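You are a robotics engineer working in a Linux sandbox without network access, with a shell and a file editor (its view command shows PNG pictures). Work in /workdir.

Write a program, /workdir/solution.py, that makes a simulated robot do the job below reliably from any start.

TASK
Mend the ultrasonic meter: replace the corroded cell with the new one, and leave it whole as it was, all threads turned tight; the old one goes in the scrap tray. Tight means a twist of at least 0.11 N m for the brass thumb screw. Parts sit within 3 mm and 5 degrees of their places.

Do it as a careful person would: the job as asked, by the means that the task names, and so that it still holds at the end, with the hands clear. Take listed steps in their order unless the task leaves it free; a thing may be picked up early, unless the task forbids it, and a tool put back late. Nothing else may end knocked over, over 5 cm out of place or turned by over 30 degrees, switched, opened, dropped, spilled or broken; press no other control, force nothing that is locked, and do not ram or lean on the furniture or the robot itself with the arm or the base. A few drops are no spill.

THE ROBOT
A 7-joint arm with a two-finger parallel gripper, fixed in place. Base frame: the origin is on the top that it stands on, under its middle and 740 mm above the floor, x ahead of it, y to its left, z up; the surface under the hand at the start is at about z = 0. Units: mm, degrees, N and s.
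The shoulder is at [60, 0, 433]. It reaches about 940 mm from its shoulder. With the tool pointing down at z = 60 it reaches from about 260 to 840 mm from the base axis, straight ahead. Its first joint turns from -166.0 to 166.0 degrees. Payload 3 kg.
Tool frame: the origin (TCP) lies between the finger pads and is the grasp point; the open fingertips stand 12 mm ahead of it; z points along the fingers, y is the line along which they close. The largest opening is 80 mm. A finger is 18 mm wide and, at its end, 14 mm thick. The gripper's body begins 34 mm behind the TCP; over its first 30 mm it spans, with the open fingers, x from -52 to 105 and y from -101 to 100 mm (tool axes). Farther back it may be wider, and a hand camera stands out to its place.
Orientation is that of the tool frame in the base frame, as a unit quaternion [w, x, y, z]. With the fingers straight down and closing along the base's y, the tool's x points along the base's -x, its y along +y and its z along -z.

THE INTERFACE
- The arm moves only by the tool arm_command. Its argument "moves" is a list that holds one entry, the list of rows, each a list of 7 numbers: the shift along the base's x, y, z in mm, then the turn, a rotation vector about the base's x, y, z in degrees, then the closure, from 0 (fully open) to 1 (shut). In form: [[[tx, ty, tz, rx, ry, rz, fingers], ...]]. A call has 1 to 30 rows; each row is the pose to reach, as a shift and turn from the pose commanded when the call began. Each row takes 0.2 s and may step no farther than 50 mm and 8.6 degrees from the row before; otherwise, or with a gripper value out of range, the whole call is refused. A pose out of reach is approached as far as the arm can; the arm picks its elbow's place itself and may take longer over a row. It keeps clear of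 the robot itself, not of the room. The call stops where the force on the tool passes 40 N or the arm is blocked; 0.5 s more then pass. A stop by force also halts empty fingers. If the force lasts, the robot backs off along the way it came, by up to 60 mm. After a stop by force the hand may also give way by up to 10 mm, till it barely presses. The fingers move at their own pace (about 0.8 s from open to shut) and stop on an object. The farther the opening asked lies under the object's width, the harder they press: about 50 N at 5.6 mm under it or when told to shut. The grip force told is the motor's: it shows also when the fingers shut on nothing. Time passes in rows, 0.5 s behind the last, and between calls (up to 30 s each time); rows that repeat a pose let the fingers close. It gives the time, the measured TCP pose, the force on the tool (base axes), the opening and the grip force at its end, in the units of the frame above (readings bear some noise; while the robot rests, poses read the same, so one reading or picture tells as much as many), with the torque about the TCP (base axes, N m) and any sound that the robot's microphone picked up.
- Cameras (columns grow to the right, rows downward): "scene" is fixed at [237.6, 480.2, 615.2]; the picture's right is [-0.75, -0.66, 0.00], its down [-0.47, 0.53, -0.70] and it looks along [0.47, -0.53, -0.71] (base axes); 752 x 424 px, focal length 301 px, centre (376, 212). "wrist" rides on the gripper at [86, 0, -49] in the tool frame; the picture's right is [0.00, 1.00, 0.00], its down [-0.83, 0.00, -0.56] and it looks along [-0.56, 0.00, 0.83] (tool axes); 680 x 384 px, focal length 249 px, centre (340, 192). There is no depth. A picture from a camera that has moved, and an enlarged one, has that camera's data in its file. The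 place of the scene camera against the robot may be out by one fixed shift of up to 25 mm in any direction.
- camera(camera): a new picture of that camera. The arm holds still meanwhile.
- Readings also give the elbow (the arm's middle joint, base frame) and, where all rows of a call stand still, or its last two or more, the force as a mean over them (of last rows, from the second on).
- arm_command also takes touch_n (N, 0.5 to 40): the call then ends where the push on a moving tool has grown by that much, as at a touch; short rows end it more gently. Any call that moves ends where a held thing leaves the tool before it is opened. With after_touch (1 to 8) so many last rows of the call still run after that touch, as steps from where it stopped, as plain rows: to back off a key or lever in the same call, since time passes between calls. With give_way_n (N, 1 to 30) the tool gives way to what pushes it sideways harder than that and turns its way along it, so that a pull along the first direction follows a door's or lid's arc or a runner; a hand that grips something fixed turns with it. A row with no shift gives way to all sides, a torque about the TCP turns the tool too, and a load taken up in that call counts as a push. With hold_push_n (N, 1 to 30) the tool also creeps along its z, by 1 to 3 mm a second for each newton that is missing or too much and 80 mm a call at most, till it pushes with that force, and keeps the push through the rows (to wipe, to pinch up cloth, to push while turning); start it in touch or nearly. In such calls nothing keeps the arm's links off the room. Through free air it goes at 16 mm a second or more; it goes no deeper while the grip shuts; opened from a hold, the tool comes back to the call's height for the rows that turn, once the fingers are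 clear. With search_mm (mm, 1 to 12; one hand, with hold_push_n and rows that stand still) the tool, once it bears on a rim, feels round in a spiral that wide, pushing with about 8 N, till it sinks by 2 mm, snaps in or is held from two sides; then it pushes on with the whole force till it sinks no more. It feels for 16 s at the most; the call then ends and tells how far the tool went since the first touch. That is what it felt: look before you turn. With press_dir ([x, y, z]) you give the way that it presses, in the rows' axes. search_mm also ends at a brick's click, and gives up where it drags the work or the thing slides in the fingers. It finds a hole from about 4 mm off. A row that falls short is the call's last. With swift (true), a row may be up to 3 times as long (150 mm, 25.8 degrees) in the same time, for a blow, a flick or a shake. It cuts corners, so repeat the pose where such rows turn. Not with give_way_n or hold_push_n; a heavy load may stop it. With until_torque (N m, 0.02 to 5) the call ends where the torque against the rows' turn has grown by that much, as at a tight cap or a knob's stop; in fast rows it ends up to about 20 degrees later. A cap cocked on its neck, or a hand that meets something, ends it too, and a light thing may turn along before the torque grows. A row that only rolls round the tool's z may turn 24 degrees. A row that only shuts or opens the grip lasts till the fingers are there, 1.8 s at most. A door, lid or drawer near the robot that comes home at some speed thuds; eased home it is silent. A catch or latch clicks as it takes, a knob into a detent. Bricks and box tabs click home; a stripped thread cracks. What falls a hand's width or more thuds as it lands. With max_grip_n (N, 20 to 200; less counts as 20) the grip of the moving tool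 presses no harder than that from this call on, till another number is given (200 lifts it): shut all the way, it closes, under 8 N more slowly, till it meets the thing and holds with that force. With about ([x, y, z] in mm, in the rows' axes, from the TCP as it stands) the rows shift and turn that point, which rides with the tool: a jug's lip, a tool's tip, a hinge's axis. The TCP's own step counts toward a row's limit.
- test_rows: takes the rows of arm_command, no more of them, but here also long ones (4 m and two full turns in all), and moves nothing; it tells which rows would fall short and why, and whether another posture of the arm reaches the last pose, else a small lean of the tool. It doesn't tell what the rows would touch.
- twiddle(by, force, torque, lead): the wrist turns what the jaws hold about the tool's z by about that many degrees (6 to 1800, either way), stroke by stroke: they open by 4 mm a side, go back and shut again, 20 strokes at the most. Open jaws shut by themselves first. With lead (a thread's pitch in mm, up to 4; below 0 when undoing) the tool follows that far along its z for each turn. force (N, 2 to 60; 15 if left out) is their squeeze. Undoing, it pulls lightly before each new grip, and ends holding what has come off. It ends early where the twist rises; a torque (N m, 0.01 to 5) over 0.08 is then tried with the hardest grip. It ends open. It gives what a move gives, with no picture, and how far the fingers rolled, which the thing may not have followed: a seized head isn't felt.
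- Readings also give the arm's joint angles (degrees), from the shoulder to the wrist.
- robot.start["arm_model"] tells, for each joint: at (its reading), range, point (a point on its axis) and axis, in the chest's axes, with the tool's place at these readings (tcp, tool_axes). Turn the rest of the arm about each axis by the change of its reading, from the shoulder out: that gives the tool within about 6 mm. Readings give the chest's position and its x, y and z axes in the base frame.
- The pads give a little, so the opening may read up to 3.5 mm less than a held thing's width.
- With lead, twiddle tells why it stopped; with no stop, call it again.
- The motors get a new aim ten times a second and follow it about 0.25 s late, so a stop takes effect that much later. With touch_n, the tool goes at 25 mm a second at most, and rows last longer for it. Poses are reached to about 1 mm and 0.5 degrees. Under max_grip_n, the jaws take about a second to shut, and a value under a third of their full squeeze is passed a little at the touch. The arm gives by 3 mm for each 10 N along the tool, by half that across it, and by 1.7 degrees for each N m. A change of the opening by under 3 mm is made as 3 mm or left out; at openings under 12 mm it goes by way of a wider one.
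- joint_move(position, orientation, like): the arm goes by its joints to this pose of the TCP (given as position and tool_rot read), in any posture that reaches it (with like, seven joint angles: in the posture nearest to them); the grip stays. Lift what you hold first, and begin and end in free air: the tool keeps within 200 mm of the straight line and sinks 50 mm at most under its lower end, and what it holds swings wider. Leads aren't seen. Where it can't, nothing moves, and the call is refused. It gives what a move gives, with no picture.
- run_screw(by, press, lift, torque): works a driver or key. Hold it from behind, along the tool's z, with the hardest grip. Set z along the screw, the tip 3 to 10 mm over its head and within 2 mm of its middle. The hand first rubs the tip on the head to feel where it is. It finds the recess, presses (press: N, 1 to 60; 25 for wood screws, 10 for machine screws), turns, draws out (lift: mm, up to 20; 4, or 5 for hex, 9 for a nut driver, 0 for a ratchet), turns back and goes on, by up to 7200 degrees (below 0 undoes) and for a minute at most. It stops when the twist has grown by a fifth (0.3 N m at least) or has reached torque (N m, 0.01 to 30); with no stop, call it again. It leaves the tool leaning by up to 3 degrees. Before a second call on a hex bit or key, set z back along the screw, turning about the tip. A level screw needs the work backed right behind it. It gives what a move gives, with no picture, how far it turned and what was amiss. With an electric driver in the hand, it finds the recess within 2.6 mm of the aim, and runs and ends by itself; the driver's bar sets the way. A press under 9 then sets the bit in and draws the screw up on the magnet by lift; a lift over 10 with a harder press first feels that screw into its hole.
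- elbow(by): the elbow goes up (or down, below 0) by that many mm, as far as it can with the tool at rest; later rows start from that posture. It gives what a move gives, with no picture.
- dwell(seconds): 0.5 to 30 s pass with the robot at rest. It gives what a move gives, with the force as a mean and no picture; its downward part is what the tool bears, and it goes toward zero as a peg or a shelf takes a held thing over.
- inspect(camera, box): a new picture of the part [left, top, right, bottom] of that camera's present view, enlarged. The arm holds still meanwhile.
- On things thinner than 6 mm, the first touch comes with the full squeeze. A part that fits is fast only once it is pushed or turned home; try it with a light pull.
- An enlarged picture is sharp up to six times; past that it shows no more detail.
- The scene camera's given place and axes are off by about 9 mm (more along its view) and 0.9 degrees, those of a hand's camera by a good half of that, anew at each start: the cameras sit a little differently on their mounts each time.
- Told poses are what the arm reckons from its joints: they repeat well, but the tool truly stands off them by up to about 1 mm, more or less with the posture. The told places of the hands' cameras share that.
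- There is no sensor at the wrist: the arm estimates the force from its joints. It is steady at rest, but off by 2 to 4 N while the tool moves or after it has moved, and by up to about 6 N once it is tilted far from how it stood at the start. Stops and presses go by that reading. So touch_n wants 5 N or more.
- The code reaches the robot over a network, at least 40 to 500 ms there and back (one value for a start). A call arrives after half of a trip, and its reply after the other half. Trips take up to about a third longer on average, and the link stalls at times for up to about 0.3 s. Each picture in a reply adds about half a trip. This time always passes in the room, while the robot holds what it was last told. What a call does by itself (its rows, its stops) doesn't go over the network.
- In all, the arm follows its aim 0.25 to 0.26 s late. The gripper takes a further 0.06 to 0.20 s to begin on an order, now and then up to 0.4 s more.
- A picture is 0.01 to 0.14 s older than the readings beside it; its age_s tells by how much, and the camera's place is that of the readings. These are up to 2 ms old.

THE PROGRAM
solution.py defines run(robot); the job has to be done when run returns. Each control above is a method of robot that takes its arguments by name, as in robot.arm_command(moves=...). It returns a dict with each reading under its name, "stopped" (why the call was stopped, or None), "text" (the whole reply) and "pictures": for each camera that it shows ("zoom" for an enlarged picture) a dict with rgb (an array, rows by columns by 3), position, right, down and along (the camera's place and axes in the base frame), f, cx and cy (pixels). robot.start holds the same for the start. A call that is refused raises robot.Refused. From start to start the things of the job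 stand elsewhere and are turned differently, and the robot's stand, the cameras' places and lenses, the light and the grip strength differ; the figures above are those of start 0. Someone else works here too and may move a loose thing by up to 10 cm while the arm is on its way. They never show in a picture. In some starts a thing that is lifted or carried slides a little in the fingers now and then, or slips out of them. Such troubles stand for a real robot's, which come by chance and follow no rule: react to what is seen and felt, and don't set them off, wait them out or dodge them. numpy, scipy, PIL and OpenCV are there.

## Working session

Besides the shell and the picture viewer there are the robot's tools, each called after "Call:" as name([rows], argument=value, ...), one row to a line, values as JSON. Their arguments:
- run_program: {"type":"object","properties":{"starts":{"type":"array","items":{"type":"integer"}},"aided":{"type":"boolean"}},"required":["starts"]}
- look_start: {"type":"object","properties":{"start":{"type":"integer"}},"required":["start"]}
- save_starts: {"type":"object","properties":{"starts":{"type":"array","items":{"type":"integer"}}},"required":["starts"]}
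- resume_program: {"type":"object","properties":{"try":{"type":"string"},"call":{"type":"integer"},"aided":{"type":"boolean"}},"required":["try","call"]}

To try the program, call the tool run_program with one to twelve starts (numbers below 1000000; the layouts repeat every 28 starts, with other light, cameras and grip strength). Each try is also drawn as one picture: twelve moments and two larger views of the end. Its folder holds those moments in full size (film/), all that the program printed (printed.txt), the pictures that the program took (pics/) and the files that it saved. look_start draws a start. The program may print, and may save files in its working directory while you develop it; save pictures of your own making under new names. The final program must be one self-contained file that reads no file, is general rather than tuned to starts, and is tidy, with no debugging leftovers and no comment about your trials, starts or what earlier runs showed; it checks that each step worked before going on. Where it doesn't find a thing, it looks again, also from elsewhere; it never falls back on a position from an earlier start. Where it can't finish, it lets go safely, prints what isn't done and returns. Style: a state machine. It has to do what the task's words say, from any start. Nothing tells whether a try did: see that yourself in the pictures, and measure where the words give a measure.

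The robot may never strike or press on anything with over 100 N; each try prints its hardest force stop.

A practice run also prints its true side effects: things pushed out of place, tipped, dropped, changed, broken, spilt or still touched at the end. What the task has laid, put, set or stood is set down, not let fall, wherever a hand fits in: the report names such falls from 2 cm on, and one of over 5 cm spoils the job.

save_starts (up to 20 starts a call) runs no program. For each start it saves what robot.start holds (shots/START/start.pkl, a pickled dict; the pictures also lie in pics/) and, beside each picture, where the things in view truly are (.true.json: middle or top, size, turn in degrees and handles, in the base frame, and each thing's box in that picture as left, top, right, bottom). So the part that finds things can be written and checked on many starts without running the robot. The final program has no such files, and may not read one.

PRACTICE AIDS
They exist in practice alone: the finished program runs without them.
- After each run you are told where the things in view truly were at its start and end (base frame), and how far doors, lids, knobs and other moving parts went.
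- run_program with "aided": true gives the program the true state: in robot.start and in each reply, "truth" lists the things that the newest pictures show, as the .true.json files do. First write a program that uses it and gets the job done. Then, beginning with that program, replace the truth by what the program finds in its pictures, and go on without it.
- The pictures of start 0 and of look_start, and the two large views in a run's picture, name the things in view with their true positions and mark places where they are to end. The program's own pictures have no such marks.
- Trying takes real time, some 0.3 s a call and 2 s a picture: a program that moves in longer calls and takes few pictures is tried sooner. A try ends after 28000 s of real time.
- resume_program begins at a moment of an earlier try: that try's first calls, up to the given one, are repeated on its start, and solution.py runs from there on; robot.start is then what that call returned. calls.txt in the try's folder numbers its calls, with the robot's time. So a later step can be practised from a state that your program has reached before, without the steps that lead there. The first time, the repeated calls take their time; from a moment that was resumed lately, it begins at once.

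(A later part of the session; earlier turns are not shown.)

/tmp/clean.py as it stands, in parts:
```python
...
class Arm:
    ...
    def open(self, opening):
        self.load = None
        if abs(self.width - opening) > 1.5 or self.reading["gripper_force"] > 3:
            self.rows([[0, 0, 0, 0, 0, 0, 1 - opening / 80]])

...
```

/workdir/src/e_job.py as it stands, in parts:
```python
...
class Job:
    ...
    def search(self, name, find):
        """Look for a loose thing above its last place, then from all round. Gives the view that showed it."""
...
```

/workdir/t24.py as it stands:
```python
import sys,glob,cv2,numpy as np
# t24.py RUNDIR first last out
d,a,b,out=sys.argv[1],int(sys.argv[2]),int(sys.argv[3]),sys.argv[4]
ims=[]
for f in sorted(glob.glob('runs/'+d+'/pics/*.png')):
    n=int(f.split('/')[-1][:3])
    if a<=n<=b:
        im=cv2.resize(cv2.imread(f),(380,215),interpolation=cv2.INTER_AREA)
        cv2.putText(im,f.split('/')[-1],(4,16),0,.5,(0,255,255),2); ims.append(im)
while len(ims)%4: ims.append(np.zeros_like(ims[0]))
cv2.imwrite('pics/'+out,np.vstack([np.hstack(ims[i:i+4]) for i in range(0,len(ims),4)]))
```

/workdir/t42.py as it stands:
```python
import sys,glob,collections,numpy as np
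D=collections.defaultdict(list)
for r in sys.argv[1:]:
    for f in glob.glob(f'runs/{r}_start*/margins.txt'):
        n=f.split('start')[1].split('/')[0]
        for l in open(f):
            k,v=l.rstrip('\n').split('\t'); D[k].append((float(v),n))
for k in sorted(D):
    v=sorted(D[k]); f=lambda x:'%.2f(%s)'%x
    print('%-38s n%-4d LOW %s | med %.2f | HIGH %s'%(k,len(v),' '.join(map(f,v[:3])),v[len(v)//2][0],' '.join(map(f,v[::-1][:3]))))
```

Call:
run_program(starts=[8032,8033,8034,8035], aided=true)

```text
start 8032: the program ran to its end; ended at 612 s after 231 calls; force stops 0; side effects: none; picture: runs/103_start8032/film.png
truly, at the start (base frame, mm): white battery cover middle [246.0, 518.0, 92.0], turned -135.0 degrees; new cell middle [317.0, 670.0, 9.0], turned 46.0 degrees; brass thumb screw middle [277.0, 549.0, 97.0], turned -135.0 degrees; brass thumb screw middle [215.0, 486.0, 97.0], turned -135.0 degrees; scrap tray top [495.0, 594.0, 4.0], turned 45.0 degrees; leaflet middle [375.0, 227.0, 133.0], turned -138.0 degrees; scrap tray middle [495.0, 594.0, 15.0], turned -135.0 degrees
truly, at the end (base frame, mm): white battery cover middle [246.0, 518.0, 92.0], turned -135.0 degrees; brass thumb screw middle [277.0, 549.0, 97.0], turned 10.0 degrees; brass thumb screw middle [215.0, 486.0, 97.0], turned 11.0 degrees; corroded cell middle [494.0, 593.0, 13.0], turned -134.0 degrees; scrap tray top [495.0, 594.0, 4.0], turned 45.0 degrees; leaflet middle [375.0, 227.0, 133.0], turned -138.0 degrees; scrap tray middle [495.0, 594.0, 15.0], turned -135.0 degrees
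L S u u fC pC pull bin ct fc ins cc fC sC s s t t W | lean -44..146 mast 162

start 8033: the program ran to its end; ended at 564 s after 231 calls; force stops 0; side effects: none; picture: runs/103_start8033/film.png
truly, at the start (base frame, mm): white battery cover middle [540.0, 242.0, 92.0], turned 180.0 degrees; new cell middle [400.0, 177.0, 9.0], turned 46.0 degrees; brass thumb screw middle [584.0, 242.0, 97.0], turned -180.0 degrees; brass thumb screw middle [496.0, 242.0, 97.0], turned -180.0 degrees; scrap tray top [770.0, 120.0, 4.0], turned 0.0 degrees; leaflet middle [460.0, -15.0, 133.0], turned 178.0 degrees
truly, at the end (base frame, mm): white battery cover middle [540.0, 243.0, 92.0], turned -180.0 degrees; brass thumb screw middle [584.0, 242.0, 97.0], turned -28.0 degrees; brass thumb screw middle [496.0, 242.0, 97.0], turned -30.0 degrees; corroded cell middle [768.0, 122.0, 13.0], turned -179.0 degrees; scrap tray top [770.0, 120.0, 4.0], turned 0.0 degrees; leaflet middle [460.0, -15.0, 133.0], turned 178.0 degrees; scrap tray middle [770.0, 120.0, 15.0], turned 180.0 degrees
L S u u fC pC pull bin ct fc ins cc fC sC s s t t W | lean -68..92 mast 353

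start 8034: the program ran to its end; ended at 518 s after 231 calls; force stops 0; side effects: none; picture: runs/103_start8034/film.png
truly, at the start (base frame, mm): white battery cover middle [588.0, -175.0, 92.0], turned 135.0 degrees; new cell middle [419.0, 32.0, 11.0], turned -103.0 degrees; brass thumb screw middle [619.0, -206.0, 97.0], turned 135.0 degrees; brass thumb screw middle [557.0, -144.0, 97.0], turned 135.0 degrees; scrap tray top [665.0, -424.0, 4.0], turned -45.0 degrees; leaflet middle [310.0, -308.0, 133.0], turned 138.0 degrees
truly, at the end (base frame, mm): white battery cover middle [589.0, -175.0, 92.0], turned 135.0 degrees; brass thumb screw middle [619.0, -206.0, 97.0], turned -74.0 degrees; brass thumb screw middle [557.0, -144.0, 97.0], turned -74.0 degrees; corroded cell middle [667.0, -420.0, 13.0], turned 136.0 degrees; scrap tray top [665.0, -424.0, 4.0], turned -45.0 degrees; leaflet middle [310.0, -308.0, 133.0], turned 138.0 degrees; scrap tray middle [665.0, -424.0, 15.0], turned 135.0 degrees
L S [elbow 42>42] [elbow 85>62] u u fC pC pull bin ct fc ins cc fC sC s s t t W | lean -29..107 mast 385

start 8035: the program ran to its end; ended at 551 s after 230 calls; force stops 0; side effects: none; picture: runs/103_start8035/film.png
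truly, at the start (base frame, mm): white battery cover middle [540.0, 242.0, 92.0], turned 180.0 degrees; new cell middle [386.0, 216.0, 12.0], turned 95.0 degrees; brass thumb screw middle [584.0, 242.0, 97.0], turned -180.0 degrees; brass thumb screw middle [496.0, 242.0, 97.0], turned -180.0 degrees; scrap tray top [770.0, 120.0, 4.0], turned 0.0 degrees; leaflet middle [590.0, -79.0, 133.0], turned -174.0 degrees; scrap tray middle [770.0, 120.0, 15.0], turned 180.0 degrees
truly, at the end (base frame, mm): white battery cover middle [540.0, 242.0, 92.0], turned -180.0 degrees; brass thumb screw middle [584.0, 242.0, 97.0], turned -30.0 degrees; brass thumb screw middle [496.0, 242.0, 97.0], turned -33.0 degrees; corroded cell middle [769.0, 122.0, 13.0], turned 151.0 degrees; scrap tray top [770.0, 120.0, 4.0], turned 0.0 degrees; leaflet middle [590.0, -79.0, 133.0], turned -174.0 degrees; scrap tray middle [770.0, 120.0, 15.0], turned -180.0 degrees
L S u u fC pC pull bin ct fc ins cc fC sC s s t t W | lean -127..94 mast 329
```

```bash
cd /workdir && python3 t42.py 101 102 103
```

```text
cell check_cell light/limit >1         n27   LOW 1.24(8015) 1.33(8035) 1.33(8034) | med 1.40 | HIGH 1.44(8019) 1.43(8018) 1.43(8032)
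cell check_cell red >.1                n27   LOW 0.35(8014) 0.36(8029) 0.36(8028) | med 0.39 | HIGH 0.42(8016) 0.41(8021) 0.41(8022)
cell check_cell share >.55             n27   LOW 0.74(8016) 0.74(8023) 0.77(8019) | med 0.80 | HIGH 0.89(8034) 0.84(8029) 0.84(8013)
cell check_cell tint >.05              n27   LOW 0.16(8009) 0.17(8013) 0.17(8023) | med 0.18 | HIGH 0.21(8021) 0.20(8025) 0.19(8020)
cell fetch_cell light/limit >1         n66   LOW 1.30(8016) 1.56(8035) 1.75(8025) | med 2.47 | HIGH 3.03(8030) 2.96(8014) 2.87(8030)
cell fetch_cell red >.1                n66   LOW 0.23(8023) 0.28(8020) 0.29(8012) | med 0.35 | HIGH 0.42(8023) 0.41(8011) 0.40(8016)
cell fetch_cell share >.55             n66   LOW 0.57(8016) 0.66(8017) 0.66(8023) | med 0.89 | HIGH 1.00(8026) 0.98(8028) 0.97(8013)
cell fetch_cell tint >.05              n66   LOW 0.10(8016) 0.13(8019) 0.13(8034) | med 0.17 | HIGH 0.19(8031) 0.19(8035) 0.19(8021)
cell misfit <3                         n27   LOW 0.30(8011) 0.33(8015) 0.57(8024) | med 0.84 | HIGH 2.24(8019) 1.93(8023) 1.77(8025)
cell none survey                       n20   LOW 0.00(8008) 0.00(8009) 0.00(8010) | med 0.00 | HIGH 0.00(8035) 0.00(8034) 0.00(8031)
cell survey light/limit >1             n28   LOW 1.78(8025) 2.06(8020) 2.39(8021) | med 2.65 | HIGH 3.01(8018) 2.87(8029) 2.85(8009)
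cell survey red >.1                    n28   LOW 0.19(8009) 0.21(8032) 0.23(8029) | med 0.29 | HIGH 0.38(8011) 0.37(8021) 0.34(8016)
cell survey share >.55                 n28   LOW 0.59(8030) 0.66(8035) 0.67(8020) | med 0.82 | HIGH 0.98(8031) 0.97(8019) 0.90(8034)
cell survey tint >.05                  n28   LOW 0.09(8020) 0.09(8026) 0.09(8013) | med 0.14 | HIGH 0.19(8018) 0.18(8019) 0.17(8031)
cell_outline share >0.65 held          n81   LOW 0.84(8035) 0.87(8035) 0.91(8017) | med 0.97 | HIGH 1.00(8029) 1.00(8025) 1.00(8025)
confirm dist <35                       n28   LOW 0.40(8029) 0.55(8034) 1.40(8015) | med 5.12 | HIGH 11.52(8027) 9.74(8011) 9.00(8016)
confirm yaw <12                        n28   LOW 0.00(8008) 0.00(8009) 0.00(8010) | med 0.00 | HIGH 6.00(8014) 3.00(8034) 3.00(8032)
cover down left <4                     n55   LOW 0.57(8008) 0.64(8026) 0.65(8030) | med 1.12 | HIGH 1.77(8020) 1.75(8016) 1.61(8023)
cover lift left <4                     n58   LOW 0.10(8015) 0.10(8027) 0.14(8025) | med 0.51 | HIGH 8.05(8027) 0.94(8034) 0.86(8023)
cover_outline share >0.55 held         n166  LOW 0.79(8019) 0.82(8020) 0.82(8020) | med 0.96 | HIGH 1.00(8035) 1.00(8034) 1.00(8034)
cover_outline share >0.55 lying        n113  LOW 0.66(8035) 0.78(8023) 0.81(8035) | med 0.94 | HIGH 1.00(8034) 1.00(8034) 1.00(8033)
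drop left <15                          n27   LOW 0.28(8014) 0.28(8035) 0.33(8034) | med 0.51 | HIGH 0.86(8013) 0.74(8015) 0.70(8032)
ease misfit <2                         n110  LOW 0.22(8019) 0.30(8033) 0.34(8024) | med 0.74 | HIGH 1.33(8035) 1.30(8035) 1.24(8021)
find_cover evenness >.75               n36   LOW 0.76(8027) 0.76(8027) 0.79(8027) | med 0.91 | HIGH 0.97(8029) 0.97(8014) 0.96(8015)
find_cover share >.55                  n44   LOW 0.00(8027) 0.00(8027) 0.00(8027) | med 0.82 | HIGH 1.05(8015) 1.02(8027) 0.90(8029)
grip force >3 w18                      n1414 LOW 15.80(8018) 15.90(8013) 16.00(8028) | med 40.30 | HIGH 51.10(8023) 50.90(8024) 50.70(8024)
grip force >3 w45                      n508  LOW 0.10(8027) 0.10(8027) 36.10(8029) | med 42.80 | HIGH 50.50(8027) 50.40(8024) 50.40(8023)
grip force >3 w50                      n13   LOW 42.80(8015) 42.80(8015) 42.90(8015) | med 47.10 | HIGH 50.00(8028) 50.00(8028) 49.90(8028)
holds +-4.5 w18                        n1414 LOW -18.00(8010) -18.00(8023) -1.70(8013) | med -1.20 | HIGH -0.70(8032) -0.70(8032) -0.70(8032)
holds +-4.5 w45                        n508  LOW -24.80(8027) -10.40(8027) -1.00(8014) | med -0.70 | HIGH -0.40(8021) -0.40(8021) -0.40(8021)
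holds +-4.5 w50                        n13   LOW -1.00(8015) -1.00(8015) -1.00(8015) | med -1.00 | HIGH -0.90(8010) -0.90(8010) -0.90(8010)
insert over seat <4                    n27   LOW -1.62(8008) -1.10(8024) -1.03(8022) | med -0.54 | HIGH 0.14(8035) -0.13(8020) -0.18(8032)
lcd share >0.7                         n140  LOW 1.00(8008) 1.00(8008) 1.00(8008) | med 1.00 | HIGH 1.00(8035) 1.00(8035) 1.00(8035)
leaflet >0.4                           n56   LOW 0.49(8027) 0.69(8033) 0.70(8013) | med 0.97 | HIGH 1.00(8032) 1.00(8029) 1.00(8027)
meter score >0.75                      n84   LOW 0.00(8011) 0.00(8014) 0.00(8019) | med 1.23 | HIGH 1.28(8023) 1.28(8022) 1.27(8023)
meter score >0.9                       n28   LOW 1.12(8025) 1.14(8016) 1.19(8011) | med 1.25 | HIGH 1.27(8010) 1.27(8018) 1.27(8024)
near-far <12                           n33   LOW 0.34(8015) 0.36(8029) 0.38(8015) | med 1.08 | HIGH 2.75(8022) 2.21(8033) 2.17(8014)
parked misfit <4                       n28   LOW 0.39(8013) 0.48(8014) 0.48(8011) | med 0.88 | HIGH 2.93(8015) 2.48(8019) 1.63(8035)
proud -3..1.5                          n27   LOW -1.10(8032) -1.01(8014) -1.01(8022) | med -0.71 | HIGH 0.09(8016) -0.11(8025) -0.30(8031)
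pull left 1.8 start_screw              n54   LOW 2.74(8024) 2.90(8023) 3.00(8029) | med 3.58 | HIGH 4.18(8009) 4.03(8025) 4.02(8026)
pull left 1.8 undo_screw               n59   LOW 0.17(8035) 0.18(8027) 0.19(8026) | med 0.47 | HIGH 3.57(8027) 0.74(8028) 0.70(8020)
reach screw <3                         n166  LOW 0.07(8018) 0.10(8024) 0.10(8020) | med 0.45 | HIGH 0.84(8028) 0.84(8012) 0.83(8024)
rough meter off <26                    n28   LOW 0.51(8017) 0.56(8029) 0.87(8015) | med 4.93 | HIGH 10.45(8027) 9.65(8021) 7.88(8033)
rough yaw off <6                       n28   LOW 0.00(8016) 0.00(8035) 0.01(8034) | med 0.09 | HIGH 3.10(8020) 3.09(8021) 3.03(8026)
seated misfit <2.5                     n27   LOW 0.39(8035) 0.47(8013) 0.52(8014) | med 0.80 | HIGH 1.50(8015) 1.31(8020) 1.30(8032)
short <10                              n5522 LOW 0.00(8008) 0.00(8008) 0.00(8009) | med 0.39 | HIGH 6.14(8035) 6.09(8016) 5.87(8020)
take left <4 cover                     n58   LOW 0.12(8015) 0.15(8013) 0.15(8020) | med 0.41 | HIGH 0.86(8021) 0.84(8014) 0.83(8019)
take left <4 new cell                  n31   LOW 0.15(8030) 0.17(8018) 0.20(8028) | med 0.43 | HIGH 0.88(8008) 0.83(8012) 0.83(8021)
take left <4 old cell                  n28   LOW 0.16(8035) 0.26(8014) 0.27(8030) | med 0.45 | HIGH 0.91(8025) 0.73(8009) 0.72(8021)
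tray area >120                         n27   LOW 512.00(8017) 524.00(8024) 540.00(8016) | med 616.00 | HIGH 840.00(8023) 788.00(8025) 776.00(8014)
tray miss <6 z0                        n27   LOW 0.35(8031) 0.45(8024) 0.52(8033) | med 0.69 | HIGH 1.86(8030) 1.36(8019) 1.27(8022)
tray miss <6 z1                        n28   LOW 0.92(8027) 1.00(8016) 1.10(8020) | med 1.63 | HIGH 3.18(8034) 2.89(8029) 2.88(8025)
tray moved <15                         n27   LOW 0.96(8019) 0.97(8031) 1.08(8025) | med 2.61 | HIGH 6.30(8015) 5.51(8014) 3.99(8023)
twiddle try                            n55   LOW 0.00(8008) 0.00(8008) 0.00(8009) | med 0.00 | HIGH 10.00(8016) 0.00(8035) 0.00(8035)
```

```bash
cd /workdir && grep -n "" runs/102_start8027/log.txt | sed -n '14,80p' | cut -c1-260; python3 t24.py 102_start8027 150 260 x.png; sed -n 1,62p src/a_geom.py
```

```text
14: 197.2 leave_screw (-1, 'loose')   TRUE umb screw [584.0, 342.0, 101.0] y13.0 t0 | umb screw [496.0, 342.0, 101.0] y13.0 t0
15: 197.2 == fetch_cover (call 78)
16: 200.2 fit_cover (539.8 341.7 77.8 y180.0 p-0.0 r-0.1) guess (539.8 341.7 78.0 y180.0 p0.0 r0.0)   TRUE ery cover [540.0, 342.0, 92.0] y180.0 t0
17:     #86 arm_command t210.6 p[539.2, 341.6, 128.4] F[0.4, 1.1, -0.9] w20.2 g0.1 J7 26 stopped in row 3: the held thing left the tool; the commanded pose is  
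18:       !! Dropped ('cover',) at ['fetch_cover:1450', 'move:962', 'follow:954', 'rows:942']
19: 210.6 == back_off (call 86)
20: 213.7 == fetch_cover (call 88)
21: 216.4 find_cover (540.1 341.4 78.1 y179.6 p-0.0 r0.0)   TRUE ery cover [540.0, 342.0, 92.0] y180.0 t0
22: 219.0 fit_cover (540.0 341.6 78.1 y179.5 p-0.0 r-0.0) guess (540.1 341.4 78.1 y179.6 p-0.0 r0.0)   TRUE ery cover [540.0, 342.0, 92.0] y180.0 t0
23:     #97 arm_command t228.1 p[539.0, 341.4, 105.0] F[0.9, 1.7, -3.5] w44.3 g50.5 J7 28 stopped in row 6: the force on the tool changed by as much as was aske 
24: 231.6 == undo_screw (call 100)
25: 248.7 screw_is_held False 
26: 249.8 leave_screw (1, 'loose')   TRUE umb screw [584.0, 342.0, 101.0] y14.0 t0 | umb screw [496.0, 342.0, 101.0] y14.0 t0
27: 249.8 == undo_screw (call 110)
28:     #117 arm_command t263.9 p[584.1, 341.4, 124.7] F[0.7, 1.7, 0.0] w16.9 g50.1 J7 58 stopped in row 4: the force on the tool changed by as much as was aske 
29: 266.0 screw_is_held True 
30: 277.8 screw_is_held False 
31: 278.9 leave_screw (-1, 'loose')   TRUE umb screw [584.0, 342.0, 101.0] y-110.0 t0 | umb screw [496.0, 342.0, 101.0] y14.0 t0
32: 278.9 == fetch_cover (call 126)
33: 282.0 fit_cover (540.3 342.0 77.8 y179.9 p-0.0 r0.0) guess (539.9 342.0 78.3 y179.7 p-0.1 r0.1)   TRUE ery cover [540.0, 342.0, 92.0] y180.0 t0
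34: 292.5 == park_cover (call 134)
35: 292.5 fit_cover (539.6 341.7 104.9 y179.9 p0.4 r0.5) guess (540.1 341.7 105.3 y179.9 p0.0 r-0.1)   TRUE ery cover [540.0, 342.0, 120.0] y180.0 t0
36:     #137 arm_command t298.4 p[539.6, 300.2, 128.6] F[0.0, 1.5, -0.2] w34.6 g0.1 J7 24 stopped in row 11: the held thing left the tool; the commanded pose is 
37:       !! Dropped ('cover',) at ['park_cover:1505', 'set_cover_down:1490', 'ease_cover:1477', 'feel:999', 'follow:954', 'rows:942']
38: 298.4 == back_off (call 137)
39: 301.3 == fetch_cover (call 139)
40: 303.9 find_cover None   TRUE ery cover [538.0, 229.0, 26.0] y-178.0 t134
41: 307.8 find_cover None   TRUE ery cover [538.0, 229.0, 26.0] y-178.0 t134
42: 313.1 find_cover None   TRUE ery cover [538.0, 229.0, 26.0] y-178.0 t134
43: 319.2 find_cover None   TRUE ery cover [538.0, 229.0, 26.0] y-178.0 t134
44: 322.4 find_cover None   TRUE ery cover [538.0, 229.0, 26.0] y-178.0 t134
45: 326.6 find_cover None   TRUE ery cover [538.0, 229.0, 26.0] y-178.0 t134
46: 331.9 find_cover None   TRUE ery cover [538.0, 229.0, 26.0] y-178.0 t134
47: 341.7 find_cover None   TRUE ery cover [538.0, 229.0, 26.0] y-178.0 t134
48: 346.0 find_cover None   TRUE ery cover [538.0, 229.0, 26.0] y-178.0 t134
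49: 350.8 find_cover None   TRUE ery cover [538.0, 229.0, 26.0] y-178.0 t134
50: 355.8 find_cover None   TRUE ery cover [538.0, 229.0, 26.0] y-178.0 t134
51: 362.2 find_cover None   TRUE ery cover [538.0, 229.0, 26.0] y-178.0 t134
52: 367.8 find_cover None   TRUE ery cover [538.0, 229.0, 26.0] y-178.0 t134
53: 371.3 find_cover None   TRUE ery cover [538.0, 229.0, 26.0] y-178.0 t134
54: 375.0 find_cover None   TRUE ery cover [538.0, 229.0, 26.0] y-178.0 t134
55:       !! Unfinished ('the cover was not found',) at ['fetch_cover:1433', 'search:1216']
56:END (539.8 341.7 0.0 y180.0 p0.0 r0.0) ery cover [538.0, 229.0, 26.0] y-178.0 t134 | new cell [467.0, 517.0, 9.0] y-103.0 t0 | crap tray [770.0, 220.0, 15.0] y180.0 t0 | oded cell [540.0, 342.0, 91.0] y180.0 t0 | umb screw [582.0, 226.0, 23.0] y-179.0 t134 
"""Change the cell of the ultrasonic meter.

A state machine: find the meter, calibrate the hand camera on its display, undo the thumb screws,
lift the cover off with the screws hanging in it, put the old cell in the scrap tray, press the new
one in with its red end at the red post, put the cover back and tighten the screws.
After a mishap the hand backs off, looks again and takes the job up where it stands.

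Units are mm, degrees and N. Poses are 4x4 matrices. The meter's frame lies on the table under the
middle of the cover, with x toward the red post and y toward the display.
"""
import itertools
from collections import Counter
from contextlib import suppress
from dataclasses import dataclass
from functools import cache

import cv2
import numpy as np
from scipy import ndimage
from scipy.optimize import least_squares
from scipy.spatial.transform import Rotation

# ---------------------------------------------------------------- sizes of the parts

DECK_Z = 78.0
SCREW_X = 44.0
HEAD_RADIUS = 9.0
THREAD_PITCH, THREAD_ANGLE = 0.7, 2200.0
COVER_LENGTH, COVER_WIDTH, COVER_HEIGHT = 111.0, 45.0, 28.0
CELL_RADIUS, CELL_RIM_RADIUS = 9.0, 8.8
CELL_BACK, CELL_BAND, CELL_FRONT = -24.35, 16.1, 23.55
CELL_LENGTH, CELL_SEAT_Z, CELL_ON_CLIPS_Z = 50.0, 91.0, 97.5
SLEEVE_HUES, SLEEVE_XS, BAND_XS = {"old cell": "brown", "new cell": "green"}, range(-20, 13, 4), (18, 20, 22)
LCD = (-3.5, 45.5, 35.4, 58.9)
LCD_Z = 84.3
TRAY_LENGTH, TRAY_WIDTH, TRAY_HEIGHT, TRAY_FLOOR = 140.0, 100.0, 30.0, 4.0
LEAFLET_WIDTH, LEAFLET_HEIGHT, LEAFLET_LEAN, LEAFLET_DEPTH = 420.0, 265.0, 125.0, 195.0

# Boxes are (x0, x1, y0, y1, z0, z1).
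METER_BODY = (-57, 57, -24, 68, 0, LCD_Z)
METER_PLATE = (-104, 104, -28, 76, 0, 11)
METER_PARTS = [(-57, 57, -24, 68, 0, DECK_Z), (-57, 57, 28, 68, DECK_Z, LCD_Z),  # case, display
               (-65, 65, -1, 51, 0, 58), (-79, 79, 10, 40, 20, 52), METER_PLATE]  # clamp, pipe
CELL_HOLDER = [(-31, -25.5, -16, 16, DECK_Z, 100), (25.5, 31, -16, 16, DECK_Z, 100),  # posts
               (-23, -17, -13, 13, DECK_Z, 96), (17, 23, -13, 13, DECK_Z, 96)]  # clips
SCREW_STAND = [(168, 250, 98, 126, 0, 43), (155, 265, 98, 126, 0, 8)]
PEG_STRIP = [(150, 342, -14, 17, 0, 4)] + [(x - 3, x + 3, y - 1.5, y + 1.5, 0, 13)
                                           for x in (180, 220, 270, 310) for y in (-9.5, 12.5)]
COVER_BOX = (-COVER_LENGTH / 2, COVER_LENGTH / 2, -COVER_WIDTH / 2, COVER_WIDTH / 2, 0, COVER_HEIGHT)
HEAD_BOXES = [(x - 11, x + 11, -11, 11, COVER_HEIGHT, COVER_HEIGHT + 21) for x in (-SCREW_X, SCREW_X)]
CELL_BOX = (-26, 26, -9, 9, -9, 9)
TRAY_PARTS = [(-72, -61, -52, 52, 0, 32), (61, 72, -52, 52, 0, 32), (-72, 72, -52, -41, 0, 32),
              (-72, 72, 41, 52, 0, 32), (-72, 72, -52, 52, 0, TRAY_FLOOR)]
SHAPES = {"cover": [COVER_BOX] + HEAD_BOXES, "old cell": [CELL_BOX], "new cell": [CELL_BOX], "scrap tray": TRAY_PARTS}

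# The robot: its slab and mast in the base frame, its hand in the tool frame.
SHOULDER, SHOULDER_Z = np.array([60.0, 0.0]), 433.0
MAST = np.array([-166.0, 181.0])
WRIST_BEHIND, WRIST_INWARD, WRIST_REACH = 207.0, 88.0, 695.0
WRIST_ANGLES = (-223.0, 130.0)
ROBOT_STAND = [(-230, 145, -115, 220, 0, 102), (-200, -130, 145, 215, 0, 900)]
TABLE = (-2000, 2000, -2000, 2000, -100, 0)
```

View /workdir/pics/x.png

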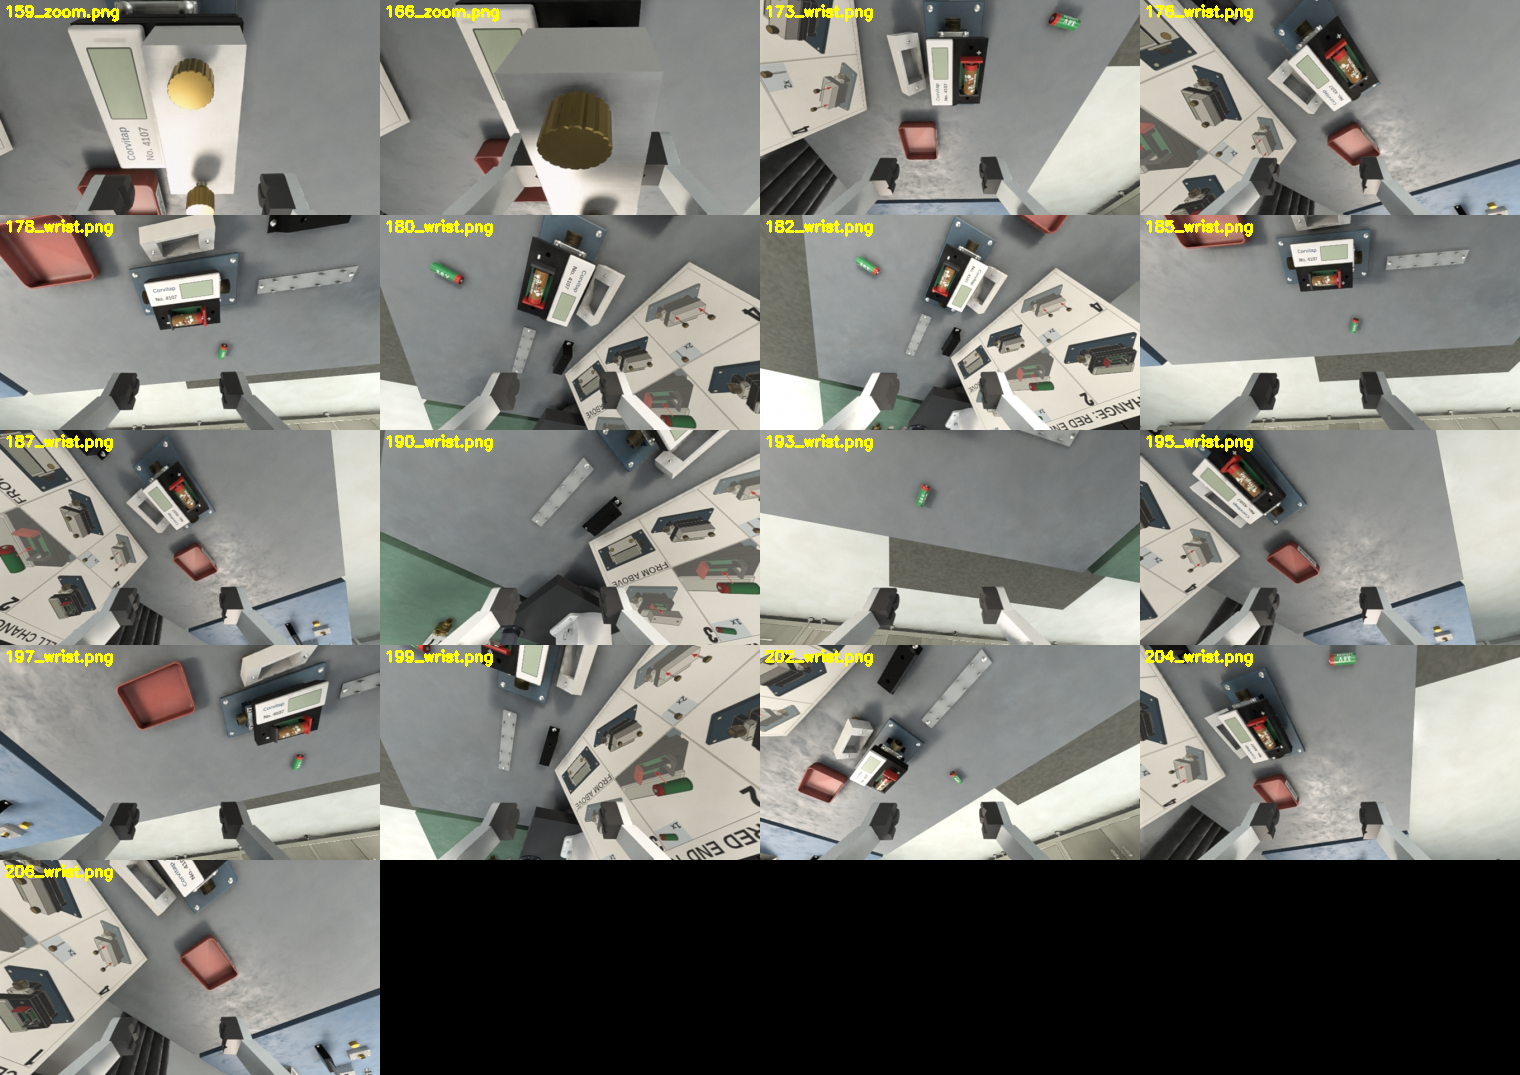

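```bash
cd /workdir && cat > t43.py <<'EOF'
import glob,re,collections
n=0;ev=[]
for d in sorted(glob.glob('runs/*_start*')):
    r=int(d[5:8])
    if r<30: continue
    try: p=open(d+'/printed.txt').read(); log=open(d+'/log.txt').read()
    except: continue
    if '[drop' in p or not re.search(r'^L S|^\[gain.*L S|^L ',p,re.M): continue
    n+=1
    L=log.split('\n')
    for i,l in enumerate(L):
        if '!! Dropped' in l:
            what=re.search(r"\('(.*?)'",l).group(1); where=re.findall(r"'(\w+):\d+'",l)[:3]
            pos=re.search(r'p\[(.*?)\]',L[i-1]); row=re.search(r'row (\d+)',L[i-1])
            nxt=next((x for x in L[i:] if 'find_c' in x and 'TRUE' in x),'')
            ev.append((what,d[5:],'/'.join(where),pos and pos.group(1),nxt.split('TRUE')[-1][-45:],'FAIL' if 'Stopped' in p else ''))
print(n,'runs',collections.Counter(e[0] for e in ev))
for e in sorted(ev): print(*e)
EOF
python3 t43.py
```

```text
171 runs Counter({'new cell': 10, 'cover': 8, 'old cell': 6})
cover 035_start16 seat_cover/set_cover_down/ease_cover 490.3, 311.8, 131.6  
cover 037_start11 fetch_cover/move/follow 214.7, 489.7, 131.9  
cover 048_start505 fetch_cover/move/follow 540.4, 292.1, 130.3  
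cover 048_start514 park_cover/set_cover_down/ease_cover 489.0, 312.3, 131.3  
cover 068_start1015 seat_cover/set_cover_down/travel 147.0, 745.0, 136.1  ery cover [146.0, 745.0, 14.0] y-136.0 t0 
cover 099_start23 seat_cover/set_cover_down/ease_cover 489.7, 303.0, 128.0  ery cover [491.0, 300.0, 98.0] y-180.0 t0 
cover 102_start8027 fetch_cover/move/follow 539.2, 341.6, 128.4  ery cover [540.0, 342.0, 92.0] y180.0 t0 FAIL
cover 102_start8027 park_cover/set_cover_down/ease_cover 539.6, 300.2, 128.6  ery cover [538.0, 229.0, 26.0] y-178.0 t134 FAIL
new cell 037_start11 insert_cell/travel/move 16.8, 486.1, 104.6  
new cell 048_start514 insert_cell/travel/move 489.1, 386.7, 129.4  
new cell 063_start1015 lay_cell_down/travel/move 8.9, 416.2, 79.8  new cell [77.0, 454.0, 18.0] y44.0 t148 
new cell 063_start1025 insert_cell/travel/move 396.2, 542.9, 129.3  new cell [400.0, 536.0, 9.0] y105.0 t1 
new cell 067_start1004 insert_cell/travel/move 249.6, 593.2, 128.9  new cell [227.0, 689.0, 9.0] y17.0 t72 
new cell 070_start1000 insert_cell/travel/move 539.2, 287.5, 129.4  new cell [511.0, 284.0, 9.0] y-179.0 t137 FAIL
new cell 070_start1000 lay_cell_down/travel/move 370.7, 228.2, 116.3  new cell [373.0, 248.0, 13.0] y-91.0 t113 FAIL
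new cell 079_start4004 insert_cell/travel/move 539.8, 237.0, 129.2  new cell [540.0, 231.0, 9.0] y-179.0 t5 
new cell 099_start6020 insert_cell/travel/move 494.2, 262.4, 129.6  new cell [489.0, 265.0, 9.0] y-132.0 t24 
new cell 101_start8010 insert_cell/travel/move 502.8, 351.6, 129.6  new cell [482.0, 352.0, 9.0] y-156.0 t43 
old cell 037_start11 pull_old_cell/move/follow 156.3, 489.9, 120.6  
old cell 063_start1017 bin_old_cell/travel/move 529.1, 294.7, 138.1  oded cell [501.0, 270.0, 91.0] y168.0 t87 
old cell 063_start1017 bin_old_cell/travel/move 626.2, 184.3, 134.4  oded cell [614.0, 198.0, 9.0] y179.0 t94 
old cell 068_start1006 bin_old_cell/travel/move 675.8, -291.2, 137.4  oded cell [666.0, -295.0, 9.0] y137.0 t171 
old cell 079_start3023 bin_old_cell/travel/move 712.7, 189.8, 132.5  oded cell [756.0, 429.0, 9.0] y-12.0 t150 
old cell 102_start8023 bin_old_cell/search/travel 312.4, 575.2, 149.2  oded cell [351.0, 674.0, 9.0] y65.0 t176 
```

```bash
cd /workdir && ./build.sh && cp solution.py final.py && cp solution.py bak/cand_1900.py && cp -r src bak/src_1900 && md5sum final.py; cat x_coverdrop.py | head -50; cat x_faults.py; cat x_notight.py; sed -n '63,200p' src/a_geom.py; sed -n '1,/^class Arm/p' src/d_arm.py
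```

```text
1737 solution.py
6b0d8413fe048aaa6de5d4d565130795  final.py
import random,os; _R=random.Random(os.urandom(8))
Job.start_screw=lambda self: 'withdraw'
_FAULTS={'cover':[_R.randrange(9,19)]}
_pc=Job.park_cover
def _again(self):
    r=_pc(self)
    if self.cover_state=='parked':
        _N.append(1)
        if len(_N)>=3: raise Unfinished('test over')
        self.new_seated=True; _FAULTS['cover']=[_R.randrange(9,19)]
    return r
def _home(self):
    if len(_N)>=2: raise Unfinished('test over')
    self.new_seated=False; _FAULTS['cover']=[_R.randrange(9,19)]; return 'choose_step'
_N=[]; Job.park_cover=_again; Job.start_screw=_home
import random,os; _R=random.Random(os.urandom(8))
_FAULTS={'old cell':[_R.randrange(5,24)],'new cell':[_R.randrange(4,26)]}
Job.start_screw=lambda self: 'withdraw'
FINGERTIP = 12.0
HAND_BOXES = [(-24, 24, -101, 101, -105, -34), (-53, -24, -17, 17, -88, -45),
              (70, 106, -16, 16, -88, -42), (24, 70, -7, 7, -100, -65), (-45, 45, -90, 85, -160, -105)]
WRIST_BOXES = [(-120, 46, -48, 56, -52, 82), (-136, -40, -48, 130, -36, 82)]


def finger_boxes(opening, narrowest=None):
    """The two fingers; with narrowest, all the room that they pass through while they close that far."""
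    inner, outer = (opening if narrowest is None else narrowest) / 2, opening / 2
    return [(-9, 9, *sorted((side * inner, side * (outer + thickness))), top, tip)
            for side in (-1, 1) for thickness, top, tip in ((14, -8, FINGERTIP), (19, -16, -8), (25, -34, -16))]


# ---------------------------------------------------------------- poses

DOWN = np.diag([1.0, -1.0, -1.0, 1.0])  # frame @ DOWN is the tool pointing down, its camera on the frame's +x side


def wrap(angle):
    return (angle + 180.0) % 360.0 - 180.0


def unit(vector):
    return vector / np.linalg.norm(vector, axis=-1, keepdims=True)


def heading(vector):
    return float(np.degrees(np.arctan2(vector[1], vector[0])))


def motion(x=0.0, y=0.0, z=0.0, rx=0.0, ry=0.0, rz=0.0):
    """The pose of a shift and a rotation vector."""
    pose = np.eye(4)
    pose[:3, :3] = cv2.Rodrigues(np.radians([rx, ry, rz]).astype(float))[0]
    pose[:3, 3] = x, y, z
    return pose


def level(x, y, z, yaw):
    return motion(x, y, z, rz=yaw)


def raised(pose, height, up=(0, 0, 1)):
    return motion(*np.multiply(height, up)) @ pose


def inverse(pose):
    return np.linalg.inv(pose)


def apply(pose, points):
    return np.asarray(points, float) @ pose[:3, :3].T + pose[:3, 3]


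def place(pose):
    return pose[:3, 3]


def yaw_of(pose):
    return heading(pose[:3, 0])


def tilt_of(pose):
    return float(np.degrees(np.arccos(np.clip(abs(pose[2, 2]), 0, 1))))


def rotation_between(start, end):
    return Rotation.from_matrix(end[:3, :3] @ start[:3, :3].T).as_rotvec(degrees=True)


def stepped(pose, step):
    """A pose after a shift and a turn about its own origin, both in the base's axes."""
    after = motion(0, 0, 0, *step[3:6]) @ pose
    after[:3, 3] = place(pose) + step[:3]
    return after


def step_between(start, end):
    return np.concatenate([place(end) - place(start), rotation_between(start, end)])


def distance(a, b):
    return float(np.linalg.norm(place(a) - place(b)))


def grown(box, margin):
    return tuple(np.array(box) + margin * np.array([-1, 1, -1, 1, -1, 1]))


def pack(solids):
    """Turn (pose, box) pairs into arrays of middles, axes and half sizes."""
    poses, boxes = np.array([pose for pose, _ in solids]), np.array([box for _, box in solids], float)
    middles = (poses[:, :3, :3] @ (boxes[:, ::2] + boxes[:, 1::2])[..., None] / 2)[..., 0] + poses[:, :3, 3]
    return middles, poses[:, :3, :3].transpose(0, 2, 1), (boxes[:, 1::2] - boxes[:, ::2]) / 2


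def gap(first, second):
    """The least gap between two packs of boxes, by separating axes; below 0 where they overlap."""
    (middle_a, axes_a, half_a), (middle_b, axes_b, half_b) = first, second
    pairs = len(middle_a), len(middle_b)
    crossed = np.cross(axes_a[:, None, :, None], axes_b[None, :, None]).reshape(*pairs, 9, 3)
    ways = np.concatenate([np.broadcast_to(axes_a[:, None], (*pairs, 3, 3)),
                           np.broadcast_to(axes_b[None], (*pairs, 3, 3)), unit(crossed + 1e-9)], 2)
    apart = np.abs(ways @ (middle_b[None] - middle_a[:, None])[..., None])[..., 0]
    apart -= np.abs(ways @ (axes_a * half_a[..., None]).transpose(0, 2, 1)[:, None]).sum(-1)
    apart -= np.abs(ways @ (axes_b * half_b[..., None]).transpose(0, 2, 1)[None]).sum(-1)
    return float(apart.max(-1).min())


def hidden_by(box, eye, points):
    """Which points the box hides from the eye; all are given in the box's frame."""
    ray = points - eye
    ray = np.where(np.abs(ray) < 1e-9, 1e-9, ray)
    a, b = (np.array(box[::2]) - eye) / ray, (np.array(box[1::2]) - eye) / ray
    enter, leave = np.minimum(a, b).max(-1), np.maximum(a, b).min(-1)
    return (enter < leave) & (leave > 0) & (enter < 0.995)


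def ring(x, radius, count=48):
    """A circle about the x axis."""
    angles = np.linspace(0, 2 * np.pi, count, endpoint=False)
    return np.stack([np.full(count, x), radius * np.cos(angles), radius * np.sin(angles)], 1)


def grid(*axes):
    return np.array(list(itertools.product(*axes)), float)


def corners_of(box):
    return grid(box[:2], box[2:4], box[4:])


def misfit(box, a, b):
    """How far apart a box's corners lie at two poses, at most."""
    return float(np.linalg.norm(apply(a, corners_of(box)) - apply(b, corners_of(box)), axis=1).max())



# ---------------------------------------------------------------- the arm

class Blocked(Exception):
    """The arm met something, or found no way."""


class Stuck(Blocked):
    """The arm can't go on in its present posture."""


class Dropped(Exception):
    """The held thing has left the fingers; the arguments are its name and the pose from which it fell."""


class Unfinished(Exception):
    """The job can't be carried on."""


def azimuth(pose):
    return heading(place(pose)[:2] - SHOULDER)


def wrist_angle(tool):
    """About where the arm's last joint stands at that tool pose."""
    return wrap(azimuth(tool) - yaw_of(tool) + 225.0) - 45.0


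def tool_at(point, wrist):
    """The tool pointing down at a point, with the last joint at about that angle."""
    return level(*point, heading(np.asarray(point)[:2] - SHOULDER) + 180.0 - wrist) @ DOWN


def tool_for(model, joints):
    """The tool's pose at those joint angles, by the robot's model of its arm."""
    chain, tool = motion(z=SHOULDER_Z), motion(*model["tcp"])
    for point, axis, turn in zip(model["point"], model["axis"], np.subtract(joints, model["at"])):
        chain = chain @ motion(*point, *np.multiply(axis, turn)) @ inverse(motion(*point))
    tool[:3, :3] = np.transpose(model["tool_axes"])
    return chain @ tool


def wrist_frame(tool):
    """A frame on the tool's axis at the height of the wrist, with x away from the shoulder and z up the tool."""
    up, outward = -tool[:3, 2], np.append(place(tool)[:2] - SHOULDER, 0.0)
    left = unit(np.cross(up, outward))
    frame = np.eye(4)
    frame[:3] = np.stack([np.cross(left, up), left, up, place(tool) + WRIST_BEHIND * up], 1)
    return frame


def reachable(tool):
    wrist = apply(wrist_frame(tool), (-WRIST_INWARD, 0, 0))
    return (np.linalg.norm(wrist - (*SHOULDER, SHOULDER_Z)) < WRIST_REACH
            and np.linalg.norm(place(tool)[:2] - SHOULDER) > 250
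            and WRIST_ANGLES[0] <= wrist_angle(tool) <= WRIST_ANGLES[1])


def wrist_strain(tool):
    """A cost for turning the last joint far from the middle of its range."""
    off = abs(wrist_angle(tool) + 50)
    return off / 100 + max(off - 140, 0) / 4


def wrist_solids(tool):
    frame = wrist_frame(tool)
    return [(frame, box) for box in WRIST_BOXES]


def hand_solids(tool, opening, narrowest=None):
    return [(tool, box) for box in HAND_BOXES + finger_boxes(opening, narrowest)] + wrist_solids(tool)


def straight_way(start, end, step, turn=8.0):
    """Poses from start (left out) to end; the hand rolls the way round that its last joint allows."""
    roll = wrap(azimuth(end) - azimuth(start)) - (wrist_angle(end) - wrist_angle(start))
    if abs(wrap(yaw_of(end) - yaw_of(start))) < 20:
        roll = wrap(roll)
    lean = rotation_between(start, motion(rz=-roll) @ end)
    count = max(1, int(np.ceil(max(distance(start, end) / step, np.hypot(roll, np.linalg.norm(lean)) / turn))))
    shift_and_lean, spin = np.append(place(end) - place(start), lean), np.array([0, 0, 0, 0, 0, roll])
    return [stepped(stepped(start, share * shift_and_lean), share * spin) for share in np.arange(1, count + 1) / count]


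@dataclass
class Load:
    """What the hand holds: its name, its width between the pads, and its pose in the tool frame."""
    name: str
    width: float
    pose: np.ndarray


class Arm:
```

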